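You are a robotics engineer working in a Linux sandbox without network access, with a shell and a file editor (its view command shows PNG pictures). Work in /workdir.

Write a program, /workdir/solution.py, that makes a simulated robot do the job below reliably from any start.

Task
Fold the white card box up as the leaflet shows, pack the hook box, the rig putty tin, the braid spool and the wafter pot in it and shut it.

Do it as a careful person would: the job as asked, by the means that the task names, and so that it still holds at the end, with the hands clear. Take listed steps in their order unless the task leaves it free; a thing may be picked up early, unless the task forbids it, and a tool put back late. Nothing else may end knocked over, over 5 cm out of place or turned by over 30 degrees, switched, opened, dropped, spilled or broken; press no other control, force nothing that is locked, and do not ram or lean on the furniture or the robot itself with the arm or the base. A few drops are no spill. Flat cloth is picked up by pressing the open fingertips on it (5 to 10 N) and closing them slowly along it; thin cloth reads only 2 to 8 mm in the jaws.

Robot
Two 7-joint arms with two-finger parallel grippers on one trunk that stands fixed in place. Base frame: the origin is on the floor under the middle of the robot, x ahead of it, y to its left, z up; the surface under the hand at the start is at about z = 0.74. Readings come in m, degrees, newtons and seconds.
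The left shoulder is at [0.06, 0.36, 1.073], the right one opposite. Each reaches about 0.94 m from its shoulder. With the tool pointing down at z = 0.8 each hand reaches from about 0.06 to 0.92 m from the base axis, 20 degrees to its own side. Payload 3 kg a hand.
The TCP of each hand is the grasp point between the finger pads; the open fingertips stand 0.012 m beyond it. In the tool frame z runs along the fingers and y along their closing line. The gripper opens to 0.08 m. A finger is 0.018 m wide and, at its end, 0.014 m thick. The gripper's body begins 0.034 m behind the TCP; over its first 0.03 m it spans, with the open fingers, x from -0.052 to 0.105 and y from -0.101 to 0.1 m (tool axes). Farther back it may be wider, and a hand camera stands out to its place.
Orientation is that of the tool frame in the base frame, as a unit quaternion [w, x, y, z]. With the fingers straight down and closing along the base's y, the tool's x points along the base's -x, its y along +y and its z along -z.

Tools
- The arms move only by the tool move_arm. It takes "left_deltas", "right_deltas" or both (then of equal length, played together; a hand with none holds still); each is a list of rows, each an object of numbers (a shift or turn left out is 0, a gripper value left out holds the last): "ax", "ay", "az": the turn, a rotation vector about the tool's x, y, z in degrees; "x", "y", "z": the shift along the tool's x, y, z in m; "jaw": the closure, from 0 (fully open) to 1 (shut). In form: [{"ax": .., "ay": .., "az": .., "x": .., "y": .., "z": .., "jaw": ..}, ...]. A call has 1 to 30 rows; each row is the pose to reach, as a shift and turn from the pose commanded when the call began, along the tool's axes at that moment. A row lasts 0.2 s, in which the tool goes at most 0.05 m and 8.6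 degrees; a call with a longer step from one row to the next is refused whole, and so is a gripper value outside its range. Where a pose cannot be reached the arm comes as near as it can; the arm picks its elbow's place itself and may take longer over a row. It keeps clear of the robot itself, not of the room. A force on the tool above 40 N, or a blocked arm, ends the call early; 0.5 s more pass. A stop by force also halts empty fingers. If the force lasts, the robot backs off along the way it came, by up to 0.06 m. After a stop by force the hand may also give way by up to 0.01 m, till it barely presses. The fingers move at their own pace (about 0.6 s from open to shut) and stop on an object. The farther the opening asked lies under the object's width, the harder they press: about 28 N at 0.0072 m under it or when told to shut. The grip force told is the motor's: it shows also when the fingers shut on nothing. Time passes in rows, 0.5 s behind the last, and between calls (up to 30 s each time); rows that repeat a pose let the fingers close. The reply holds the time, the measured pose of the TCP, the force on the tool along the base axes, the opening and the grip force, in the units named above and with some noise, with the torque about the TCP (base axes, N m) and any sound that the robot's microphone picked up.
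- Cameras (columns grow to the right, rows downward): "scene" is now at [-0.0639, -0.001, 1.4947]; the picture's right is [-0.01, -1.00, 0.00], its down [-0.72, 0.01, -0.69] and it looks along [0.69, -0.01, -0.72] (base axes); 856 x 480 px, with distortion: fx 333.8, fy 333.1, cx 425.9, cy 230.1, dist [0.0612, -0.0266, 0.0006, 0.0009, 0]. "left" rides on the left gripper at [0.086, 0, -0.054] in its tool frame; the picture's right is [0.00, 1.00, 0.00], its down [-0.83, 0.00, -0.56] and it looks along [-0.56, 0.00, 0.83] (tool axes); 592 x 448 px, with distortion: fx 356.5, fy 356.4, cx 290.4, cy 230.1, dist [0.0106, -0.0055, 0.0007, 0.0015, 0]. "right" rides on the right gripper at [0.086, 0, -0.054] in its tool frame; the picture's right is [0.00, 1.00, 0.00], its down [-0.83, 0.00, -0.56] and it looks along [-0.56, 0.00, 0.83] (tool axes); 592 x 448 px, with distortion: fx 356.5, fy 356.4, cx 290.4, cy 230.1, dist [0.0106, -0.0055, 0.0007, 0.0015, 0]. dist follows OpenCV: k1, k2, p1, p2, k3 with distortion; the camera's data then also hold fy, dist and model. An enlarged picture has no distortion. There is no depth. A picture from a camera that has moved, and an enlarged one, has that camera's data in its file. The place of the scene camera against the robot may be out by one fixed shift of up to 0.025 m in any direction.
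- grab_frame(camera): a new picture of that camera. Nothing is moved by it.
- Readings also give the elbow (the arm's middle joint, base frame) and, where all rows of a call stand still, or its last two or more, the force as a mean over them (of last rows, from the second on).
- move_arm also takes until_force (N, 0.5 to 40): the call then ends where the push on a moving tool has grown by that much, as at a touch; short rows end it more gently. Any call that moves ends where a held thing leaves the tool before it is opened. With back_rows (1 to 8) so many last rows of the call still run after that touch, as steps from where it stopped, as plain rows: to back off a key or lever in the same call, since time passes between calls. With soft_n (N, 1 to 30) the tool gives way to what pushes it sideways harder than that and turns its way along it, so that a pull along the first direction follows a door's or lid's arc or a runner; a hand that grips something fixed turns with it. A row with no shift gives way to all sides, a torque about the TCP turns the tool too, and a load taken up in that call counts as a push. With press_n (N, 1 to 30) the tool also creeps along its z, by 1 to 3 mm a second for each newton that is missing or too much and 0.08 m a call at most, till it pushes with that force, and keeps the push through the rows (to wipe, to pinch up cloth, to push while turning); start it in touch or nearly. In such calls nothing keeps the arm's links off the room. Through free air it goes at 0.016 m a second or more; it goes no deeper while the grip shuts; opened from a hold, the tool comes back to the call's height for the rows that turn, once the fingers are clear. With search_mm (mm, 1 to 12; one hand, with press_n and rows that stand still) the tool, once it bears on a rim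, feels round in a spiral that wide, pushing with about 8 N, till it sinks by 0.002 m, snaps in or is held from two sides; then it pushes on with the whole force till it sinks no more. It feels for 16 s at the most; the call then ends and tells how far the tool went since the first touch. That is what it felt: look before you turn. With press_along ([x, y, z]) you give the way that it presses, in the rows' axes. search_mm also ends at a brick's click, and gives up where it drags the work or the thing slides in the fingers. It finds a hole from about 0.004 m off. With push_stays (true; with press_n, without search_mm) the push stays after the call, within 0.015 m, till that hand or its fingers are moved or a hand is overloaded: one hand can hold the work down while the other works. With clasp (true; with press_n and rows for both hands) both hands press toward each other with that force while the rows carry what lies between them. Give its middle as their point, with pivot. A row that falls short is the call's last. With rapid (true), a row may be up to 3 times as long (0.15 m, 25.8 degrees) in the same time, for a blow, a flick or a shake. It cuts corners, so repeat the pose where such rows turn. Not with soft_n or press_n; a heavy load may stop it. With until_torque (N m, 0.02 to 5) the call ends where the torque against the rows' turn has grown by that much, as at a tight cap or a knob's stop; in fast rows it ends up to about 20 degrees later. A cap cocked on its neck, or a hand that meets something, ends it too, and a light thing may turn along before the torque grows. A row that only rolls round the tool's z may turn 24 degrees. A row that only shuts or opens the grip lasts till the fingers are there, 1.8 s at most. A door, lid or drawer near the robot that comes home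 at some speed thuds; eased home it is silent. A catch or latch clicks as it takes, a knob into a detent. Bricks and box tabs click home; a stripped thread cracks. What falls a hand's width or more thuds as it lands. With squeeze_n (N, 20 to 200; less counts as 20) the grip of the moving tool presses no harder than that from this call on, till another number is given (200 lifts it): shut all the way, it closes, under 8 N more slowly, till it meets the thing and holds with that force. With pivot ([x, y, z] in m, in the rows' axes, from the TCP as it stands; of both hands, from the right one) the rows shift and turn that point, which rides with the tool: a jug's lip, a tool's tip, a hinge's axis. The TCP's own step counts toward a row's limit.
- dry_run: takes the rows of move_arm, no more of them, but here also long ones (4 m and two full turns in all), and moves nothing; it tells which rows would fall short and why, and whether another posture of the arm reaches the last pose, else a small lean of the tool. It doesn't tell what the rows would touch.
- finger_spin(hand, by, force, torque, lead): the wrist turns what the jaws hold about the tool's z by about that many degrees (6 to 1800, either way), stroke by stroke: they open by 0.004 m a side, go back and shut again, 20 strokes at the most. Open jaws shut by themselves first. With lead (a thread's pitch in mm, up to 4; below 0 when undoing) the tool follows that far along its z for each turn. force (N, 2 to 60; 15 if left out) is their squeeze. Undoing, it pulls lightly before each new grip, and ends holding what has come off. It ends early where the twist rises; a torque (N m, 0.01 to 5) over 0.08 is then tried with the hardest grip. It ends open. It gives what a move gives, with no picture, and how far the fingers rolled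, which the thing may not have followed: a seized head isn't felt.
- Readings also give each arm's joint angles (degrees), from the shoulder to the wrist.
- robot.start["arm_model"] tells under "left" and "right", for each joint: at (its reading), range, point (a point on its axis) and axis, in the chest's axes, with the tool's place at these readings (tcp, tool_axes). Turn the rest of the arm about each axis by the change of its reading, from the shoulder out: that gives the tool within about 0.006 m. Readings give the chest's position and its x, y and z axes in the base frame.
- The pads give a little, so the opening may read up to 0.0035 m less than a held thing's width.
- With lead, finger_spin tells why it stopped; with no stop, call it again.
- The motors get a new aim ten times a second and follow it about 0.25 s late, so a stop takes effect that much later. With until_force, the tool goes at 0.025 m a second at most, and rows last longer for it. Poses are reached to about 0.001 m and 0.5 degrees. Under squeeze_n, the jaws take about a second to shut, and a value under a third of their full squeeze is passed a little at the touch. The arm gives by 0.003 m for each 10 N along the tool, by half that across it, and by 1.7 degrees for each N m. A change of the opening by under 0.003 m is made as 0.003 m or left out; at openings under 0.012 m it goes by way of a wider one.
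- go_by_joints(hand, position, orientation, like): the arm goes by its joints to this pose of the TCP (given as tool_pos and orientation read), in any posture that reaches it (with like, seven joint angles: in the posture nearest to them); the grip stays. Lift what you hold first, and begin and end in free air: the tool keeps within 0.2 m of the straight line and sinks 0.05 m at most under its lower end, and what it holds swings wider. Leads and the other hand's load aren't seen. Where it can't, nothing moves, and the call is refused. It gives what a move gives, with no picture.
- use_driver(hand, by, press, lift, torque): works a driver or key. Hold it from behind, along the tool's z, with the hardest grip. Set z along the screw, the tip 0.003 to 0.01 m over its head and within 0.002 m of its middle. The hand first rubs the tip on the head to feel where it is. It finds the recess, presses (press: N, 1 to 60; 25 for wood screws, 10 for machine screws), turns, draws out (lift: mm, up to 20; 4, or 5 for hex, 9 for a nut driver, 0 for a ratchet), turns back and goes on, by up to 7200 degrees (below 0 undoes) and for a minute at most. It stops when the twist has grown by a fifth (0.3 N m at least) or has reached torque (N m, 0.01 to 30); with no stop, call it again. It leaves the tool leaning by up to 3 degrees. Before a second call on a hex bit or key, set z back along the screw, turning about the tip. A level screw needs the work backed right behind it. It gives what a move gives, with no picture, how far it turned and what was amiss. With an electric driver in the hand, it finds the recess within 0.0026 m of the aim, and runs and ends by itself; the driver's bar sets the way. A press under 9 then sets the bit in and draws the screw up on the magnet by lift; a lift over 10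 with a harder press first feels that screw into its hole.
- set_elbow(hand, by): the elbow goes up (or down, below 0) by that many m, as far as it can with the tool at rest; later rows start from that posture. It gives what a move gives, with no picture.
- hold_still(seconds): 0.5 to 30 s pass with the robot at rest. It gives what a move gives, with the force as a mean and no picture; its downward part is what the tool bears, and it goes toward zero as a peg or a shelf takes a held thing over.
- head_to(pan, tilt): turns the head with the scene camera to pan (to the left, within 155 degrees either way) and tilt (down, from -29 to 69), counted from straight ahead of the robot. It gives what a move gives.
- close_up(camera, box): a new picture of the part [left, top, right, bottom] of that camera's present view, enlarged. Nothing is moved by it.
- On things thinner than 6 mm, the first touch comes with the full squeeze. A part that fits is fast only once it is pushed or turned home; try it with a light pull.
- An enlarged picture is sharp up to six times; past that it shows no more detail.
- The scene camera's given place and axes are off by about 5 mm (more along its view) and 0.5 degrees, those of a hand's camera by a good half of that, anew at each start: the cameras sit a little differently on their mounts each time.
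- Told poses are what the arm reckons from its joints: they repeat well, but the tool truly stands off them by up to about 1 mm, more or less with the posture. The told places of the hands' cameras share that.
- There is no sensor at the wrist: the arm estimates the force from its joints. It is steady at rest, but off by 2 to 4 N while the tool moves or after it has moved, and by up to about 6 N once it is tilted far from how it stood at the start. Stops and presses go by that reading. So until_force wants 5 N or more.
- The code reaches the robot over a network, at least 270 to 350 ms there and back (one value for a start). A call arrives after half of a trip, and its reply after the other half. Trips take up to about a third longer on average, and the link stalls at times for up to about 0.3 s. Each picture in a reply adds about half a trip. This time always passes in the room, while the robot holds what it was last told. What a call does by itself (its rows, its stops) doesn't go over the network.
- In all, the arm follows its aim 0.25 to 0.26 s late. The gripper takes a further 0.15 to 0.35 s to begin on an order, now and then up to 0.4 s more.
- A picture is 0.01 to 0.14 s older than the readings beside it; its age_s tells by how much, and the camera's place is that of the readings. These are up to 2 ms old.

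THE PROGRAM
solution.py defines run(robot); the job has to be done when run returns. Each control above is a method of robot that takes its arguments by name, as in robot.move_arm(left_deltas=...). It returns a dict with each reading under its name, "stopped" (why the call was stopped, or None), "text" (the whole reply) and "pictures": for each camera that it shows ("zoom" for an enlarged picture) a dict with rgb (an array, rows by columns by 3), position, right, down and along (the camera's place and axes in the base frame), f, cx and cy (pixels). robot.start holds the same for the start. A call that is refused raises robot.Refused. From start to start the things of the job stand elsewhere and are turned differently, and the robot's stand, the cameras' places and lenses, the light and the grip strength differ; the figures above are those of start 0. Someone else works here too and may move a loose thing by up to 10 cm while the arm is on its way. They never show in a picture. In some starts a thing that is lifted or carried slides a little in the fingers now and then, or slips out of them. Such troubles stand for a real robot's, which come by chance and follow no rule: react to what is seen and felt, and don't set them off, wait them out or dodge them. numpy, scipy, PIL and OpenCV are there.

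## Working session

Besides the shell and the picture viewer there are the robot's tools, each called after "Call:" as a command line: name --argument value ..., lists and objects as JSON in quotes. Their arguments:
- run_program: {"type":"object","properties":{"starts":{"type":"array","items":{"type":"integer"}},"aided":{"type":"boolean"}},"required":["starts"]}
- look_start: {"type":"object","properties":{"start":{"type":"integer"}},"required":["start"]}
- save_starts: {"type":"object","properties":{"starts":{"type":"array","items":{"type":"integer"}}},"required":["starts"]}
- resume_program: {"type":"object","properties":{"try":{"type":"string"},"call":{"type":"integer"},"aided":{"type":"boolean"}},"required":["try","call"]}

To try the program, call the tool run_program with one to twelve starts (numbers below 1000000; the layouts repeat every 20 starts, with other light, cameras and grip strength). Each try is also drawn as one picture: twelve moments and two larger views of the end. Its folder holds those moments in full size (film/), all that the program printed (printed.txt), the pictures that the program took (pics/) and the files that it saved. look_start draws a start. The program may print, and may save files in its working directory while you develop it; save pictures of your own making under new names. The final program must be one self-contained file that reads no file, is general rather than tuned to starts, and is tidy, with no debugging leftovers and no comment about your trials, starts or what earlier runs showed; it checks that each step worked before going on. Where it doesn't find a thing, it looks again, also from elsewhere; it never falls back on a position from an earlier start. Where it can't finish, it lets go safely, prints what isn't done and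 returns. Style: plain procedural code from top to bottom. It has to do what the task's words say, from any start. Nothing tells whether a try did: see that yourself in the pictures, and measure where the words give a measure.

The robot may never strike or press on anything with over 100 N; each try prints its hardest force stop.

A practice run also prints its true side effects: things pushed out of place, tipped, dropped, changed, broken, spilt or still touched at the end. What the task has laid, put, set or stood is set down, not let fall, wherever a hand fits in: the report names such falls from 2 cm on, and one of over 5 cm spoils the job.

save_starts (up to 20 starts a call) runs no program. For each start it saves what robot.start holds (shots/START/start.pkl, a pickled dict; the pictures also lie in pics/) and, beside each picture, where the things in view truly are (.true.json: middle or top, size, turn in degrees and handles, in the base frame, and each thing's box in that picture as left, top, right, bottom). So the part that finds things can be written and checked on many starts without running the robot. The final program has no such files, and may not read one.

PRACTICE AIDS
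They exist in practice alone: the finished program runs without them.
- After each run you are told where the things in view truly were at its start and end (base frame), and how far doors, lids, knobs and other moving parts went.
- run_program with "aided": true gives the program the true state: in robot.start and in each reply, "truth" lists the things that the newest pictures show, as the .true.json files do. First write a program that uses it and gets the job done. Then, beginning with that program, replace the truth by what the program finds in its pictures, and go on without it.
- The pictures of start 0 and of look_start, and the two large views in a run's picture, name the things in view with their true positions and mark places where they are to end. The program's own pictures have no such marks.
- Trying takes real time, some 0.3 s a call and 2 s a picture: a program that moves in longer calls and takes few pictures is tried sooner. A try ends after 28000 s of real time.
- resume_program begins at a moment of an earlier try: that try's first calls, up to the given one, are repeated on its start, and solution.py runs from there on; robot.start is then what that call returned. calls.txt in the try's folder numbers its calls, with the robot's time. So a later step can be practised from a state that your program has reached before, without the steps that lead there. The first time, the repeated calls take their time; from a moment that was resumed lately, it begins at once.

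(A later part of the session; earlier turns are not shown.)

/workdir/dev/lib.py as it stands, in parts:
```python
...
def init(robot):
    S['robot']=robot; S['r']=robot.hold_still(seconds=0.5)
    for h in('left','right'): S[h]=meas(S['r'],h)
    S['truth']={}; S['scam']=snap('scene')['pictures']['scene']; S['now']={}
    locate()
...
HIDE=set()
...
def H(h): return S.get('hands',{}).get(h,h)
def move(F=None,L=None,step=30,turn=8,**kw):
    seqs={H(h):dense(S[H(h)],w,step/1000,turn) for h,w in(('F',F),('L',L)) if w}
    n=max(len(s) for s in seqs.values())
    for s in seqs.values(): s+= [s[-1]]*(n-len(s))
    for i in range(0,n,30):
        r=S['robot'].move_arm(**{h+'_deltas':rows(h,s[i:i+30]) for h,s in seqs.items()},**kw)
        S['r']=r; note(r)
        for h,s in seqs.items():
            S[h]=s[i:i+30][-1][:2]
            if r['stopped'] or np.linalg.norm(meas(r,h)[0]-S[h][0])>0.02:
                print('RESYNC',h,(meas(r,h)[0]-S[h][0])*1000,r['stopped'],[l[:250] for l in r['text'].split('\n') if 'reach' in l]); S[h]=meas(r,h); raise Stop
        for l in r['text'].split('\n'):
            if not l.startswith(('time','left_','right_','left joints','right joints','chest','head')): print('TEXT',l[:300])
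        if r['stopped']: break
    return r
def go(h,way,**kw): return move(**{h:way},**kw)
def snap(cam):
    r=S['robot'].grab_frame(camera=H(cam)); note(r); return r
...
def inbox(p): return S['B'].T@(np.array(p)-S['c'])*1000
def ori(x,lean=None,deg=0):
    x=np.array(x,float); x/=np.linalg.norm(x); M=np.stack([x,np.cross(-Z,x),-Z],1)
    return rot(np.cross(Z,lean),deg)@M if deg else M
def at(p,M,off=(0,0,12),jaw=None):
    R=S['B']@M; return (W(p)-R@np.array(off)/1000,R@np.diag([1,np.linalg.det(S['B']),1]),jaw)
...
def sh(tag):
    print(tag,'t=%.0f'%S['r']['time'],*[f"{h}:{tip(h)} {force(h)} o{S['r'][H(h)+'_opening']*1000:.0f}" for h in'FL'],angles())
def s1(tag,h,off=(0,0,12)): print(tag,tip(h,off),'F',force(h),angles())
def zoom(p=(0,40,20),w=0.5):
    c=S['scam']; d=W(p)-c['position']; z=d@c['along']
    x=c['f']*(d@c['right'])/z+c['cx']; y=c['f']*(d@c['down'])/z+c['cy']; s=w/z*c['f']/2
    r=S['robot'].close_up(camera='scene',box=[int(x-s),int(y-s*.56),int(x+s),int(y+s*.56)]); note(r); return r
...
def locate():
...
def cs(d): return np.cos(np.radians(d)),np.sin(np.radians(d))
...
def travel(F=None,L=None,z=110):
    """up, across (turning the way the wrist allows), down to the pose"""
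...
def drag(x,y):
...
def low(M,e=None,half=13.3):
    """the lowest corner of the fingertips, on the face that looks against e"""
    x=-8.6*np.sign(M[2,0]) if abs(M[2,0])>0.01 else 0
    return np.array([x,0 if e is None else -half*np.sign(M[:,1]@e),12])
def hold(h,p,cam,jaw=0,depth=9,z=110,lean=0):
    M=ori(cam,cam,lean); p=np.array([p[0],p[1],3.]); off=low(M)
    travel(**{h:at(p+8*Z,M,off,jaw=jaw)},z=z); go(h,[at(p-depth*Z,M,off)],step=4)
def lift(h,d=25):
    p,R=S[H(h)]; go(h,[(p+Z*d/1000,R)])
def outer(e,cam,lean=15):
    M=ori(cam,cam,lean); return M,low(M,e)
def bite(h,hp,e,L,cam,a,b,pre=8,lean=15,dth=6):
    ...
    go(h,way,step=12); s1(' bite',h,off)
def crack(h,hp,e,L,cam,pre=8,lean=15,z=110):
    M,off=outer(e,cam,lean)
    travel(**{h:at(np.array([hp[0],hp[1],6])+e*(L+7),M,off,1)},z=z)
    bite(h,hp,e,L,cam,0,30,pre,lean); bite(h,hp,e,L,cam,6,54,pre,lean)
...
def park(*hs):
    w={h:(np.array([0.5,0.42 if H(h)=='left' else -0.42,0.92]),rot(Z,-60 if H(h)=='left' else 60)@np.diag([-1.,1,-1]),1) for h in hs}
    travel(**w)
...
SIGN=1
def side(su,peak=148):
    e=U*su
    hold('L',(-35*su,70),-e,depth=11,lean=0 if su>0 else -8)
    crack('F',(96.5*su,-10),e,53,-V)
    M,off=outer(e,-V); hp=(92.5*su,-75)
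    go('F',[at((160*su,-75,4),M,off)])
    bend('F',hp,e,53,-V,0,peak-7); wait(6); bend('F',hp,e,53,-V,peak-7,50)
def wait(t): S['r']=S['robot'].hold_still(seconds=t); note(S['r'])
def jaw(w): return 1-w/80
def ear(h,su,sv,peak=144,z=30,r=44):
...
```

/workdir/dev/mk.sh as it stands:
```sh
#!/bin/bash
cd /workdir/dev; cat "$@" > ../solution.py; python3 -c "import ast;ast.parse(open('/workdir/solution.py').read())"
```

Call:
run_program --starts '[4]' --aided true

```text
start 4: the program ran to its end; ended at 311 s after 141 calls; force stops 13, the hardest at 40 N; side effects: none; picture: runs/032_start4/film.png
truly, at the start (base frame, m): white card box middle [0.563, -0.162, 0.741], turned 1.0 degrees; hook box middle [0.651, -0.429, 0.749], turned -10.0 degrees; white card box inside top [0.563, -0.16, 0.743], turned 1.0 degrees; rig putty tin middle [0.507, -0.491, 0.749], turned -117.0 degrees; braid spool middle [0.824, 0.278, 0.749], turned -41.0 degrees; wafter pot middle [0.517, 0.285, 0.753], turned -91.0 degrees; white card box wall top middle [0.566, -0.31, 0.741], turned to -0.0 degrees (shut 90.0, open 0.0); white card box front wall middle [0.566, -0.28, 0.741], turned to -0.0 degrees (shut 90.0, open 0.0); white card box inner wall middle [0.567, -0.339, 0.741], turned to -0.0 degrees (shut 90.0, open 0.0); white card box left front ear middle [0.443, -0.282, 0.741], turned to -0.0 degrees (shut 90.0, open 0.0); white card box right front ear middle [0.689, -0.277, 0.741], turned to -0.0 degrees (shut 90.0, open 0.0); white card box lid middle [0.559, 0.07, 0.741], turned to 0.0 degrees (shut 90.0, open 0.0); white card box lid flap middle [0.557, 0.178, 0.741], turned to 0.0 degrees (shut 90.0, open 0.0); white card box left side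 middle [0.44, -0.164, 0.741], turned to 0.0 degrees (shut 90.0, open 0.0); white card box left lid wing middle [0.446, 0.071, 0.741], turned to 0.0 degrees (shut 90.0, open 0.0); white card box right lid wing middle [0.672, 0.075, 0.741], turned to 0.0 degrees (shut 90.0, open 0.0)
truly, at the end (base frame, m): white card box middle [0.563, -0.162, 0.741], turned 1.0 degrees; hook box middle [0.651, -0.429, 0.749], turned -10.0 degrees; white card box inside top [0.563, -0.16, 0.743], turned 1.0 degrees; rig putty tin middle [0.507, -0.491, 0.749], turned -117.0 degrees; braid spool middle [0.824, 0.278, 0.749], turned -41.0 degrees; wafter pot middle [0.517, 0.285, 0.753], turned -91.0 degrees; white card box left side middle [0.44, -0.164, 0.741], turned to 0.0 degrees (shut 90.0, open 0.0); white card box left back ear middle [0.438, -0.047, 0.741], turned to 0.0 degrees (shut 90.0, open 0.0); white card box left front ear middle [0.443, -0.282, 0.741], turned to -0.0 degrees (shut 90.0, open 0.0); white card box back wall middle [0.561, -0.043, 0.741], turned to -0.0 degrees (shut 90.0, open 0.0); white card box front wall middle [0.566, -0.28, 0.741], turned to -0.0 degrees (shut 90.0, open 0.0); white card box wall top middle [0.566, -0.31, 0.741], turned to -0.0 degrees (shut 90.0, open 0.0); white card box left lid wing middle [0.446, 0.071, 0.741], turned to 0.0 degrees (shut 90.0, open 0.0); white card box inner wall middle [0.567, -0.339, 0.741], turned to -0.0 degrees (shut 90.0, open 0.0); white card box lid middle [0.559, 0.07, 0.741], turned to 0.0 degrees (shut 90.0, open 0.0); white card box right side middle [0.687, -0.159, 0.741], turned to 0.0 degrees (shut 90.0, open 0.0)
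truly, parts that move: white card box wall top turns from 90 (shut) to 0 (open) degrees: -0 at the start, -0 to -0 on the way, -0 at the end; white card box front wall turns from 90 (shut) to 0 (open) degrees: -0 at the start, -0 to -0 on the way, -0 at the end; white card box inner wall turns from 90 (shut) to 0 (open) degrees: -0 at the start, -0 to -0 on the way, -0 at the end; white card box left front ear turns from 90 (shut) to 0 (open) degrees: -0 at the start, -0 to -0 on the way, -0 at the end; white card box right front ear turns from 90 (shut) to 0 (open) degrees: -0 at the start, -0 to -0 on the way, -0 at the end; white card box lid turns from 90 (shut) to 0 (open) degrees: 0 at the start, 0 to 0 on the way, 0 at the end; white card box lid flap turns from 90 (shut) to 0 (open) degrees: 0 at the start, 0 to 0 on the way, 0 at the end; white card box left side turns from 90 (shut) to 0 (open) degrees: 0 at the start, 0 to 0 on the way, 0 at the end
st at 40 N
TEXT stops so far: 13, the hardest at 40 N
TEXT stops so far: 13, the hardest at 40 N
TEXT stops so far: 13, the hardest at 40 N
TEXT stops so far: 13, the hardest at 40 N
TEXT stops so far: 13, the hardest at 40 N
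TEXT stops so far: 13, the hardest at 40 N
TEXT stops so far: 13, the hardest at 40 N
TEXT stops so far: 13, the hardest at 40 N
TEXT stops so far: 13, the hardest at 40 N
TEXT stops so far: 13, the hardest at 40 N
TEXT stops so far: 13, the hardest at 40 N
TEXT stops so far: 13, the hardest at 40 N
TEXT stops so far: 13, the hardest at 40 N
TEXT stops so far: 13, the hardest at 40 N
TEXT stops so far: 13, the hardest at 40 N
TEXT stops so far: 13, the hardest at 40 N
TEXT stops so far: 13, the hardest at 40 N
TEXT stops so far: 13, the hardest at 40 N
TEXT stops so far: 13, the hardest at 40 N
TEXT stops so far: 13, the hardest at 40 N
TEXT stops so far: 13, the hardest at 40 N
TEXT stops so far: 13, the hardest at 40 N
TEXT stops so far: 13, the hardest at 40 N
TEXT stops so far: 13, the hardest at 40 N
TEXT stops so far: 13, the hardest at 40 N
TEXT stops so far: 13, the hardest at 40 N
CASE 15 0.4 1 1 stops 0 0.2/0 0.6/1 0.4/-1 0.1/0 0.3/-1 1.0/-1 0.7/-1 0.2/-1 0.6/0 0.8/-1 1.3/-2 1.1/-0
TEXT stops so far: 13, the hardest at 40 N
TEXT stops so far: 13, the hardest at 40 N
TEXT stops so far: 13, the hardest at 40 N
TEXT stops so far: 13, the hardest at 40 N
TEXT stops so far: 13, the hardest at 40 N
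TEXT stops so far: 13, the hardest at 40 N
TEXT stops so far: 13, the hardest at 40 N
TEXT stops so far: 13, the hardest at 40 N
TEXT stops so far: 13, the hardest at 40 N
TEXT stops so far: 13, the hardest at 40 N
TEXT stops so far: 13, the hardest at 40 N
TEXT stops so far: 13, the hardest at 40 N
TEXT stops so far: 13, the hardest at 40 N
TEXT stops so far: 13, the hardest at 40 N
TEXT stops so far: 13, the hardest at 40 N
TEXT stops so far: 13, the hardest at 40 N
TEXT stops so far: 13, the hardest at 40 N
TEXT stops so far: 13, the hardest at 40 N
TEXT stops so far: 13, the hardest at 40 N
TEXT stops so far: 13, the hardest at 40 N
TEXT stops so far: 13, the hardest at 40 N
TEXT stops so far: 13, the hardest at 40 N
TEXT stops so far: 13, the hardest at 40 N
TEXT stops so far: 13, the hardest at 40 N
TEXT stops so far: 13, the hardest at 40 N
TEXT stops so far: 13, the hardest at 40 N
TEXT stops so far: 13, the hardest at 40 N
CASE 15 -0.5 1 0.9 stops 0 0.3/-0 0.0/-1 0.3/-2 0.2/1 0.1/-0 0.1/-2 0.2/-1 0.3/0 0.1/-1 0.3/5 0.0/5 0.1/5
```

```bash
cd /workdir; grep -v "^TEXT stops" runs/032_start4/printed.txt | cut -c1-130; sed -i "s/'chest','head')/'chest','head','stops so far')/" dev/lib.py
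```

```text
moved [-0.1 -0. ] yaw -0.0
RESYNC right [-5.1 -0.9  0.6] stopped in row 9 (right hand): the force on the tool passed its limit at 40 N (the readings are from
RESYNC right [-7.2 -0.2  0.9] stopped in row 8 (right hand): the force on the tool passed its limit at 40 N (the readings are from
RESYNC right [-6.7  0.   0.7] stopped in row 8 (right hand): the force on the tool passed its limit at 40 N (the readings are from
RESYNC right [-6.9 -0.1  0.5] stopped in row 8 (right hand): the force on the tool passed its limit at 40 N (the readings are from
RESYNC right [-2.1  0.5  0.6] stopped in row 11 (right hand): the force on the tool passed its limit at 40 N (the readings are fro
RESYNC right [-2.6 -0.5  0.5] stopped in row 11 (right hand): the force on the tool passed its limit at 40 N (the readings are fro
RESYNC right [-3.9 -0.4  0.5] stopped in row 10 (right hand): the force on the tool passed its limit at 40 N (the readings are fro
RESYNC right [-3.9 -0.1  0.7] stopped in row 10 (right hand): the force on the tool passed its limit at 40 N (the readings are fro
RESYNC right [-3.  -0.5  0.6] stopped in row 11 (right hand): the force on the tool passed its limit at 40 N (the readings are fro
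RESYNC right [-4.2  0.3  0.9] stopped in row 10 (right hand): the force on the tool passed its limit at 40 N (the readings are fro
RESYNC right [-6.9 -0.6  0.5] stopped in row 8 (right hand): the force on the tool passed its limit at 40 N (the readings are from
CASE 15 -0.5 1 1 stops 11 0.3/5
CASE 0 -0.5 1 1 stops 0 0.2/3 -0.1/-0 -0.0/3 0.1/2 -0.1/4 -0.2/4 0.0/3 -0.0/1 0.1/0 0.0/0 -0.1/3 0.1/2
RESYNC right [-0.4 -0.2  2.1] stopped in row 6 (right hand): the force on the tool passed its limit at 40 N (the readings are from
RESYNC right [0.2 0.2 2.1] stopped in row 6 (right hand): the force on the tool passed its limit at 40 N (the readings are from af
CASE 15 -2 0 1 stops 2 0.1/5 0.1/6 0.2/7 0.2/6 0.1/8 0.0/5 0.0/5 0.1/7 0.1/5 0.2/6
CASE 15 0.4 1 1 stops 0 0.2/0 0.6/1 0.4/-1 0.1/0 0.3/-1 1.0/-1 0.7/-1 0.2/-1 0.6/0 0.8/-1 1.3/-2 1.1/-0
CASE 15 -0.5 1 0.9 stops 0 0.3/-0 0.0/-1 0.3/-2 0.2/1 0.1/-0 0.1/-2 0.2/-1 0.3/0 0.1/-1 0.3/5 0.0/5 0.1/5
```

```bash
cd /workdir; python3 - <<'EOF'
s=open('dev/lib.py').read()
s=s.replace("""def outer(e,cam,lean=15):
    M=ori(cam,cam,lean); return M,low(M,e)""","""def outer(e,cam,lean=15,w=14):
    M=ori(cam,cam,lean); return M,low(M,e,13.3+w/2)""")
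s=s.replace("travel(**{h:at(np.array([hp[0],hp[1],6])+e*(L+7),M,off,1)},z=z)","travel(**{h:at(np.array([hp[0],hp[1],6])+e*(L+7),M,off,jaw(14))},z=z)")
s=s.replace("def side(su,peak=148):","def side(su,peak=167):")
s+='''
ROLL=((-106,20),(-98.5,38.6),(-88,55.6),(-74.4,70.5),(-58.6,82),(-41,90),(-22,94),(-3,94),(20,89),(36,78),(46,62),(51,50),(52,40),(50,30),(48,22))
def front_up():
    hold('L',(0,35),V,depth=8,lean=15)
    e=-V; hp=np.array([0,-91.5,0]); L=112; M,off=outer(e,U,0); pre=8
    travel(F=at(hp+e*(L+7)+6*Z,M,off,jaw(14))); zoom((0,-180,0),0.25); locate()
    go('F',[at(hp+e*(L+5)-0.5*Z,M,off),at(hp+e*(L-pre)-0.5*Z,M,off)],step=1.3); s1('in','F',off)
    go('F',[at(hp+e*(L*cs(th)[0]-pre)+(L*cs(th)[1]-0.5)*Z,M,off) for th in range(3,46,3)],step=7); s1('top','F',off)
    wait(3)
    go('F',[at(hp+e*90+55*Z,M,off),at(hp+e*120+20*Z,M,off)],step=8); s1('rel','F',off)
    go('F',[at((0,-91.5+v,z),M,off) for v,z in ROLL[:8]],step=6); wait(5); s1('up','F',off)
    go('F',[at((0,-91.5+v,z),M,off) for v,z in ROLL[7:2:-1]+((-110,70),)],step=12); s1('rel','F',off)
'''
open('dev/lib.py','w').write(s)
EOF
cat > dev/e18.py <<'EOF'

def main(robot):
    init(robot)
    drag(0.46,-0.01); park('F','L'); zoom(); locate()
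    for su in(1,-1): side(su); park('F','L'); zoom(); locate()
    hold('L',(0,200),V,depth=10)
    for su in(1,-1): ear('F',su,-1)
    park('F','L'); zoom(); locate()
    hold('F',(0,-150),-V,depth=10)
    for su in(1,-1): ear('L',su,1)
    park('F','L'); zoom(); locate(); sh('back ears'); HIDE.update(('lbe','rbe'))
    front_up(); park('F','L'); zoom(); locate(); sh('front')
EOF
dev/mk.sh lib.py e18.py
```

```text
(no output)
```

Call:
run_program --starts '[0]' --aided true

```text
start 0: the program ran to its end; ended at 43 s after 21 calls; force stops 1, the hardest at 40 N; side effects: dp box is still touched; dp box back is still touched; picture: runs/033_start0/film.png
truly, at the start (base frame, m): white card box middle [0.614, 0.031, 0.741], turned 167.0 degrees; hook box middle [0.766, -0.426, 0.749], turned 150.0 degrees; white card box inside top [0.614, 0.029, 0.743], turned 167.0 degrees; rig putty tin middle [0.815, -0.316, 0.749], turned 7.0 degrees; braid spool middle [0.492, 0.287, 0.749], turned -140.0 degrees; wafter pot middle [0.818, 0.241, 0.753], turned 23.0 degrees; white card box right front ear middle [0.521, 0.173, 0.741], turned to -0.0 degrees (shut 90.0, open 0.0); white card box right side middle [0.494, 0.059, 0.741], turned to 0.0 degrees (shut 90.0, open 0.0); white card box wall top middle [0.648, 0.175, 0.741], turned to -0.0 degrees (shut 90.0, open 0.0); white card box front wall middle [0.641, 0.146, 0.741], turned to -0.0 degrees (shut 90.0, open 0.0); white card box inner wall middle [0.655, 0.204, 0.741], turned to -0.0 degrees (shut 90.0, open 0.0); white card box left lid wing middle [0.67, -0.223, 0.741], turned to 0.0 degrees (shut 90.0, open 0.0); white card box lid middle [0.561, -0.194, 0.741], turned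 to 0.0 degrees (shut 90.0, open 0.0); white card box lid flap middle [0.536, -0.3, 0.741], turned to 0.0 degrees (shut 90.0, open 0.0); white card box left back ear middle [0.707, -0.112, 0.741], turned to 0.0 degrees (shut 90.0, open 0.0); white card box back wall middle [0.587, -0.084, 0.741], turned to -0.0 degrees (shut 90.0, open 0.0)
truly, at the end (base frame, m): white card box middle [0.487, -0.007, 0.741], turned 176.0 degrees; hook box middle [0.766, -0.426, 0.749], turned 150.0 degrees; white card box inside top [0.487, -0.009, 0.743], turned 176.0 degrees; braid spool middle [0.492, 0.287, 0.749], turned -140.0 degrees; wafter pot middle [0.818, 0.241, 0.753], turned 23.0 degrees; white card box right side middle [0.364, 0.002, 0.742], turned to 0.0 degrees (shut 90.0, open 0.0); white card box back wall middle [0.479, -0.125, 0.741], turned to -0.0 degrees (shut 90.0, open 0.0); white card box left back ear middle [0.602, -0.133, 0.742], turned to 0.0 degrees (shut 90.0, open 0.0); white card box left side middle [0.61, -0.015, 0.742], turned to 0.0 degrees (shut 90.0, open 0.0); white card box right front ear middle [0.372, 0.119, 0.742], turned to 0.1 degrees (shut 90.0, open 0.0); white card box right back ear middle [0.356, -0.116, 0.742], turned to 0.0 degrees (shut 90.0, open 0.0); white card box lid middle [0.471, -0.238, 0.741], turned to 0.0 degrees (shut 90.0, open 0.0); white card box left lid wing middle [0.583, -0.249, 0.742], turned to 0.1 degrees (shut 90.0, open 0.0); white card box front wall middle [0.495, 0.111, 0.742], turned to 0.0 degrees (shut 90.0, open 0.0); white card box left front ear middle [0.618, 0.102, 0.742], turned to 0.0 degrees (shut 90.0, open 0.0); white card box wall top middle [0.497, 0.141, 0.742], turned to 0.0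 degrees (shut 90.0, open 0.0)
truly, parts that move: white card box right front ear turns from 90 (shut) to 0 (open) degrees: -0 at the start, -0 to 0.1 on the way, 0.1 at the end; white card box right side turns from 90 (shut) to 0 (open) degrees: 0 at the start, 0 to 0 on the way, 0 at the end; white card box wall top turns from 90 (shut) to 0 (open) degrees: -0 at the start, -0 to -0 on the way, 0 at the end; white card box front wall turns from 90 (shut) to 0 (open) degrees: -0 at the start, -0 to -0 on the way, 0 at the end; white card box inner wall turns from 90 (shut) to 0 (open) degrees: -0 at the start, -0 to -0 on the way, 0 at the end; white card box left lid wing turns from 90 (shut) to 0 (open) degrees: 0 at the start, 0 to 0.1 on the way, 0.1 at the end; white card box lid turns from 90 (shut) to 0 (open) degrees: 0 at the start, 0 to 0 on the way, 0 at the end; white card box lid flap turns from 90 (shut) to 0 (open) degrees: 0 at the start, 0 to 0 on the way, 0 at the end
moved [-21.3  -3.5] yaw 3.3
RESYNC left [12.6  1.1 -4.1] stopped in row 16 (right hand): the force on the tool passed its limit at 40 N (the readings are from after the stop); the commanded pose is now the measured one []
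STOP t=42 F:[165.4  -3.5   2.1] [ 0.5 -0.1 -1.5] o14 L:[-38.   69.7   3.4] [-0.3  1.6  1.8] o80
```

```bash
cd /workdir; python3 - <<'EOF'
s=open('dev/lib.py').read()
s=s.replace("""    travel(**{h:at(p+8*Z,M,off,jaw=jaw)},z=z); go(h,[at(p-depth*Z,M,off)],step=4)""","""    travel(**{h:at(p+8*Z,M,off,jaw=jaw)},z=z); go(h,[at(p,M,off),at(p+depth*down(h,p),M,off)],step=3); s1('hold',h,off)""")
s=s.replace("def hold(","""def down(h,p):
    d=inbox([0.06,0.36 if H(h)=='left' else -0.36,0.74])-p; d[2]=0
    return 0.4*d/np.linalg.norm(d)-Z
def hold(""")
s=s.replace("hold('L',(-35*su,70),-e,depth=11,","hold('L',(-35*su,70),-e,depth=9,")
s=s.replace("def crack(h,hp,e,L,cam,pre=8,","def crack(h,hp,e,L,cam,pre=7,")
open('dev/lib.py','w').write(s)
EOF
sed -i 's/depth=10/depth=8/g' dev/e18.py; dev/mk.sh lib.py e18.py
```

```text
(no output)
```

Call:
run_program --starts '[0]' --aided true

```text
start 0: the program ran to its end; ended at 312 s after 116 calls; force stops 0; side effects: none; picture: runs/034_start0/film.png
truly, at the start (base frame, m): white card box middle [0.614, 0.031, 0.741], turned 167.0 degrees; hook box middle [0.766, -0.426, 0.749], turned 150.0 degrees; white card box inside top [0.614, 0.029, 0.743], turned 167.0 degrees; rig putty tin middle [0.815, -0.316, 0.749], turned 7.0 degrees; braid spool middle [0.492, 0.287, 0.749], turned -140.0 degrees; wafter pot middle [0.818, 0.241, 0.753], turned 23.0 degrees; white card box right front ear middle [0.521, 0.173, 0.741], turned to -0.0 degrees (shut 90.0, open 0.0); white card box right side middle [0.494, 0.059, 0.741], turned to 0.0 degrees (shut 90.0, open 0.0); white card box wall top middle [0.648, 0.175, 0.741], turned to -0.0 degrees (shut 90.0, open 0.0); white card box front wall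 middle [0.641, 0.146, 0.741], turned to -0.0 degrees (shut 90.0, open 0.0); white card box inner wall middle [0.655, 0.204, 0.741], turned to -0.0 degrees (shut 90.0, open 0.0); white card box left lid wing middle [0.67, -0.223, 0.741], turned to 0.0 degrees (shut 90.0, open 0.0); white card box lid middle [0.561, -0.194, 0.741], turned to 0.0 degrees (shut 90.0, open 0.0); white card box lid flap middle [0.536, -0.3, 0.741], turned to 0.0 degrees (shut 90.0, open 0.0); white card box left back ear middle [0.707, -0.112, 0.741], turned to 0.0 degrees (shut 90.0, open 0.0); white card box back wall middle [0.587, -0.084, 0.741], turned to -0.0 degrees (shut 90.0, open 0.0)
truly, at the end (base frame, m): white card box middle [0.479, -0.01, 0.742], turned 177.0 degrees; hook box middle [0.766, -0.426, 0.749], turned 150.0 degrees; white card box inside top [0.479, -0.012, 0.743], turned 177.0 degrees; rig putty tin middle [0.815, -0.316, 0.749], turned 7.0 degrees; braid spool middle [0.492, 0.287, 0.749], turned -140.0 degrees; wafter pot middle [0.818, 0.241, 0.753], turned 23.0 degrees; white card box lid flap middle [0.459, -0.349, 0.742], turned to 0.0 degrees (shut 90.0, open 0.0); white card box lid middle [0.465, -0.241, 0.741], turned to 0.0 degrees (shut 90.0, open 0.0); white card box left lid wing middle [0.578, -0.251, 0.742], turned to 0.1 degrees (shut 90.0, open 0.0); white card box right lid wing middle [0.352, -0.238, 0.742], turned to 0.1 degrees (shut 90.0, open 0.0); white card box inner wall middle [0.487, 0.14, 0.804], turned to 1.4 degrees (shut 90.0, open 0.0); white card box wall top middle [0.486, 0.121, 0.782], turned to 1.4 degrees (shut 90.0, open 0.0); white card box back wall middle [0.472, -0.128, 0.741], turned to -0.0 degrees (shut 90.0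, open 0.0); white card box left back ear middle [0.544, -0.105, 0.771], turned to 84.5 degrees (shut 90.0, open 0.0); white card box front wall middle [0.485, 0.1, 0.761], turned to 45.9 degrees (shut 90.0, open 0.0); white card box right back ear middle [0.404, -0.097, 0.771], turned to 84.1 degrees (shut 90.0, open 0.0)
truly, parts that move: white card box right front ear turns from 90 (shut) to 0 (open) degrees: -0 at the start, -30.8 to 144.3 on the way, 84.4 at the end; white card box right side turns from 90 (shut) to 0 (open) degrees: 0 at the start, 0 to 147.6 on the way, 84.7 at the end; white card box wall top turns from 90 (shut) to 0 (open) degrees: -0 at the start, -0 to 13.8 on the way, 1.4 at the end; white card box front wall turns from 90 (shut) to 0 (open) degrees: -0 at the start, -0.1 to 83.4 on the way, 45.9 at the end; white card box inner wall turns from 90 (shut) to 0 (open) degrees: -0 at the start, -0 to 12.8 on the way, 1.4 at the end; white card box left lid wing turns from 90 (shut) to 0 (open) degrees: 0 at the start, 0 to 0.1 on the way, 0.1 at the end; white card box lid turns from 90 (shut) to 0 (open) degrees: 0 at the start, 0 to 0.4 on the way, 0 at the end; white card box lid flap turns from 90 (shut) to 0 (open) degrees: 0 at the start, 0 to 0 on the way, 0 at the end
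.8  0.7 17.3] 
 bite [157.7 -10.2   4.5] F [-1.8  1.4 -1.2] rs=8
 bite [157.1  -9.1   4.2] F [-0.8  1.6 -0.8] rs=23
 bend 160 [ 56.  -73.4  23.6] F [ 5.6  1.6 14.2] rbe=-18 rfe=-18 rs=144
 bend 50 [119.5 -75.4  32.2] F [-0.4  0.7 -0.5] rbe=-14 rfe=-14 rs=87
moved [-3.8  1. ] yaw 1.6
hold [34.8 70.3  3.2] F [-2.9 -1.4 18.1] rbe=-14 rfe=-14 rs=87
 bite [-156.5  -10.     4.4] F [-0.1  1.2  0.6] ls=7 rbe=-14 rfe=-14 rs=87
 bite [-157.3   -9.9    4.4] F [0.4 0.3 0.4] ls=23 rbe=-14 rfe=-14 rs=87
 bend 160 [-58.5 -74.2  24.9] F [-4.2  2.6 13.2] lbe=-15 lfe=-15 ls=142 rbe=-14 rs=87
 bend 50 [-118.8  -75.4   32.7] F [0.9 1.1 0.4] lbe=-12 lfe=-12 ls=86 rbe=-14 rs=87
moved [ 3.6 -0.2] yaw -1.1
hold [ -0.4 201.1   3.1] F [-2.7  0.3 19.5] lbe=-12 ls=86 rbe=-14 rs=87
pinch [  98.  -131.6   30.5] F [-1.5  1.5  0. ] lbe=-12 rs=89
ear [ 71.8 -53.1  30.6] F [-0.3 -2.6  0.7] lbe=-12 rbe=-14 rfe=144 rs=90
 rel [ 53.3 -91.   75.9] F [-0.2 -0.9  0.2] lbe=-12 rfe=84 rs=87
pinch [ -96.6 -131.9   30.4] F [1.6 0.2 0.5] lbe=-12 ls=89
ear [-71.4 -53.2  30.8] F [-0.1 -1.5  0.3] lbe=-12 lfe=144 ls=90 rbe=-14
 rel [-53.5 -90.8  75.8] F [-0.6  0.4  1.3] lbe=-12 lfe=84 ls=86
moved [0.1 0.2] yaw 0.1
hold [   0.3 -149.7    2.8] F [-3.3 -0.6 14.6] lfe=84 ls=86 rfe=84 rs=87
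pinch [ 97.5 132.4  30.4] F [-0.5  0.4 -0.1] lfe=84 rfe=84 rs=90
ear [71.2 52.5 30.7] F [-3.7 -0.9 -1.3] lbe=-12 lfe=84 ls=86 rbe=144 rfe=84 rs=90
 rel [53.3 91.1 75.3] F [-1.2  1.  -1.4] lbe=-12 lfe=84 rbe=84 rfe=84 rs=87
pinch [-96.9 132.   30.8] F [ 0.4 -0.8  1.7] lfe=84 ls=89 rfe=84
ear [-71.4  52.4  30.8] F [ 2.6 -0.2  2.1] lbe=145 lfe=84 ls=90 rbe=84 rfe=84 rs=87
 rel [-53.3  91.7  75.1] F [-1.3  0.1 -1.7] lbe=85 lfe=84 ls=86 rbe=84 rfe=84
moved [-0.1 -0. ] yaw -0.2
back ears t=258 F:[   4.6 -427.9  168.1] [-0.1  1.3 -1.1] o0 L:[-44.9 410.8 168.1] [-0.3 -0.1 -1.8] o0 lbe=85 rbe=84
hold [-0.3 35.4  3.1] F [-0.5 -2.2 17.7] lfe=84 ls=84 rfe=84 rs=86
moved [-0.1  0.1] yaw -0.0
in [  -0.1 -199.6    0.4] F [ 0.5 -8.5  0.3] lfe=84 ls=84 rfe=84 rs=86
top [  -0.  -163.9   79.9] F [ 0.8 -3.6  1.8] fw=34 iw=13 lfe=84 ls=84 rfe=84 rs=86 wt=14
rel [   0.5 -211.5   20.7] F [0.4 0.9 0.1] fw=16 iw=1 lfe=84 ls=84 rfe=84 rs=86 wt=1
up [  0.3 -94.6  94.8] F [ 0.3  0.2 -0.4] fw=83 iw=6 lfe=88 ls=84 rfe=89 rs=85 wt=6
rel [   0.7 -201.3   70.8] F [0.1 1.5 0.1] fw=46 iw=1 lfe=84 ls=84 rfe=84 rs=85 wt=1
moved [0.6 2.8] yaw 0.1
front t=312 F:[   4.6 -430.6  168. ] [-0.   0.6 -0.4] o0 L:[-45.9 408.2 168. ] [-1.   0.7 -0.8] o0 fw=46 iw=1 wt=1
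```

```bash
cd /workdir; cat > dev/e19.py <<'EOF'

def main(robot):
    init(robot); zoom(); locate(); HIDE.update(('lbe','rbe'))
    hold('L',(0,200),V,depth=8)
    e=-V; w=52; M,off=outer(e,U,0,w); u=0
    def P(v,z,j=None): return at((u,-91.5+v,z),M,off,j)
    travel(F=P(-95,70,jaw(w)),z=120)
    for v,z in ROLL[3:]:
        go('F',[P(v,z)],step=5); s1((v,z),'F',off)
        if (v,z) in((46,62),(48,22)): zoom((0,-80,40),0.3); snap('F')
    for k in (46,40,34,28,22,16,12,8,0):
        c=3.45+(8.7-3.45)*max(k-10,0)/42
        go('F',[at((u,-91.5+c,22),M,jaw=jaw(k))]*3); sh(k)
    zoom((0,-80,40),0.3); snap('F')
    go('F',[at((u,-88,22),M,jaw=jaw(30))]*4); sh('open'); lift('F',60); park('F','L'); zoom((0,-40,40),0.35); sh(''); locate()
EOF
dev/mk.sh lib.py e19.py
```

```text
(no output)
```

Call:
resume_program --try "034_start0" --call 116 --aided true

```text
start 0: the program ran to its end; ended at 347 s after 24 calls; force stops 1, the hardest at 44 N; side effects: dp box inner is still touched; dp box lid is still touched; picture: runs/035_start0/film.png
truly, at the start (base frame, m): white card box middle [0.614, 0.031, 0.741], turned 167.0 degrees; hook box middle [0.766, -0.426, 0.749], turned 150.0 degrees; white card box inside top [0.614, 0.029, 0.743], turned 167.0 degrees; rig putty tin middle [0.815, -0.316, 0.749], turned 7.0 degrees; braid spool middle [0.492, 0.287, 0.749], turned -140.0 degrees; wafter pot middle [0.818, 0.241, 0.753], turned 23.0 degrees; white card box right front ear middle [0.521, 0.173, 0.741], turned to -0.0 degrees (shut 90.0, open 0.0); white card box right side middle [0.494, 0.059, 0.741], turned to 0.0 degrees (shut 90.0, open 0.0); white card box wall top middle [0.648, 0.175, 0.741], turned to -0.0 degrees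 (shut 90.0, open 0.0); white card box front wall middle [0.641, 0.146, 0.741], turned to -0.0 degrees (shut 90.0, open 0.0); white card box inner wall middle [0.655, 0.204, 0.741], turned to -0.0 degrees (shut 90.0, open 0.0); white card box left lid wing middle [0.67, -0.223, 0.741], turned to 0.0 degrees (shut 90.0, open 0.0); white card box lid middle [0.561, -0.194, 0.741], turned to 0.0 degrees (shut 90.0, open 0.0); white card box lid flap middle [0.536, -0.3, 0.741], turned to 0.0 degrees (shut 90.0, open 0.0); white card box left back ear middle [0.707, -0.112, 0.741], turned to 0.0 degrees (shut 90.0, open 0.0); white card box back wall middle [0.587, -0.084, 0.741], turned to -0.0 degrees (shut 90.0, open 0.0)
truly, at the end (base frame, m): white card box middle [0.479, -0.011, 0.741], turned 177.0 degrees; white card box inside top [0.479, -0.012, 0.743], turned 177.0 degrees; rig putty tin middle [0.815, -0.316, 0.749], turned 7.0 degrees; braid spool middle [0.492, 0.287, 0.749], turned -140.0 degrees; white card box wall top middle [0.484, 0.08, 0.797], turned to 53.4 degrees (shut 90.0, open 0.0); white card box inner wall middle [0.483, 0.052, 0.793], turned to 52.1 degrees (shut 90.0, open 0.0); white card box lid middle [0.465, -0.241, 0.741], turned to 0.0 degrees (shut 90.0, open 0.0); white card box front wall middle [0.485, 0.082, 0.768], turned to 87.8 degrees (shut 90.0, open 0.0); white card box right front ear middle [0.415, 0.082, 0.77], turned to 90.2 degrees (shut 90.0, open 0.0); white card box back wall middle [0.472, -0.129, 0.741], turned to -0.0 degrees (shut 90.0, open 0.0); white card box right lid wing middle [0.353, -0.238, 0.742], turned to 0.1 degrees (shut 90.0, open 0.0); white card box left lid wing middle [0.578, -0.252, 0.742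], turned to 0.1 degrees (shut 90.0, open 0.0); white card box right back ear middle [0.404, -0.098, 0.77], turned to 84.1 degrees (shut 90.0, open 0.0); white card box left side middle [0.578, -0.016, 0.768], turned to 84.5 degrees (shut 90.0, open 0.0); white card box left back ear middle [0.544, -0.106, 0.771], turned to 84.5 degrees (shut 90.0, open 0.0); white card box right side middle [0.38, -0.005, 0.768], turned to 85.0 degrees (shut 90.0, open 0.0)
truly, parts that move: white card box right front ear turns from 90 (shut) to 0 (open) degrees: -0 at the start, -30.8 to 144.3 on the way, 90.2 at the end; white card box right side turns from 90 (shut) to 0 (open) degrees: 0 at the start, 0 to 147.6 on the way, 85 at the end; white card box wall top turns from 90 (shut) to 0 (open) degrees: -0 at the start, -0 to 63.2 on the way, 53.4 at the end; white card box front wall turns from 90 (shut) to 0 (open) degrees: -0 at the start, -0.1 to 92 on the way, 87.8 at the end; white card box inner wall turns from 90 (shut) to 0 (open) degrees: -0 at the start, -0 to 52.3 on the way, 52.1 at the end; white card box left lid wing turns from 90 (shut) to 0 (open) degrees: 0 at the start, 0 to 0.1 on the way, 0.1 at the end; white card box lid turns from 90 (shut) to 0 (open) degrees: 0 at the start, 0 to 0.4 on the way, 0 at the end; white card box lid flap turns from 90 (shut) to 0 (open) degrees: 0 at the start, 0 to 0 on the way, 0 at the end
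moved [0. 0.] yaw -0.0
hold [  0.1 200.3   3.2] F [-3.6  1.2 18.5] ls=84 rfe=84 rs=85
(-74.4, 70.5) [  -0.3 -166.2   72.4] F [-0.3 -2.2  0.7] fw=48 iw=1 wt=1
(-58.6, 82) [   0.2 -149.5   82.7] F [ 0.2 -0.1 -0.1] fw=58 iw=2 lfe=84 wt=2
(-41, 90) [   0.2 -132.3   91.1] F [ 1.6 -1.4  1. ] fw=68 iw=2 lfe=86 rfe=86 wt=2
(-22, 94) [   0.  -113.6   95.4] F [0.2 0.3 2.4] fw=77 iw=3 lfe=87 rfe=88 wt=4
(-3, 94) [ -0.2 -94.2  95.1] F [ 0.7 -1.1  0.5] fw=87 iw=3 lfe=89 rfe=89 wt=4
(20, 89) [ -0.4 -72.7  90.6] F [ 0.5 -4.2  2.7] fw=92 iw=12 lfe=104 rfe=106 wt=16
(36, 78) [ -0.2 -55.8  79.8] F [-0.6 -3.3  1.7] bw=1 fw=92 iw=13 lfe=104 rfe=107 wt=45
(46, 62) [ -0.3 -47.1  65.2] F [-0.  -6.7  5.7] fw=92 iw=15 lfe=106 rfe=108 wt=62
(51, 50) [ -0.8 -42.7  58.2] F [  3.5 -11.1  18.7] fw=92 iw=34 lfe=105 rfe=107 wt=56
(52, 40) [ -1.4 -40.8  55.1] F [  6.2 -12.3  30.5] fw=92 iw=50 lfe=104 rfe=106 wt=48
RESYNC left [ 2.5 -1.6 20.6] stopped in row 3 (left hand): the force on the tool passed its limit at 44 N (the readings are from after the stop); the commanded pose is now the measured one []
STOP t=346 F:[ -2.6 -78.9  50.6] [-0.5 -0.4  2.1] o52 L:[ -0.4 200.3   3.3] [-2.1 -0.2  1.9] o80 fw=89 iw=52 lfe=93 rfe=92 wt=52
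```

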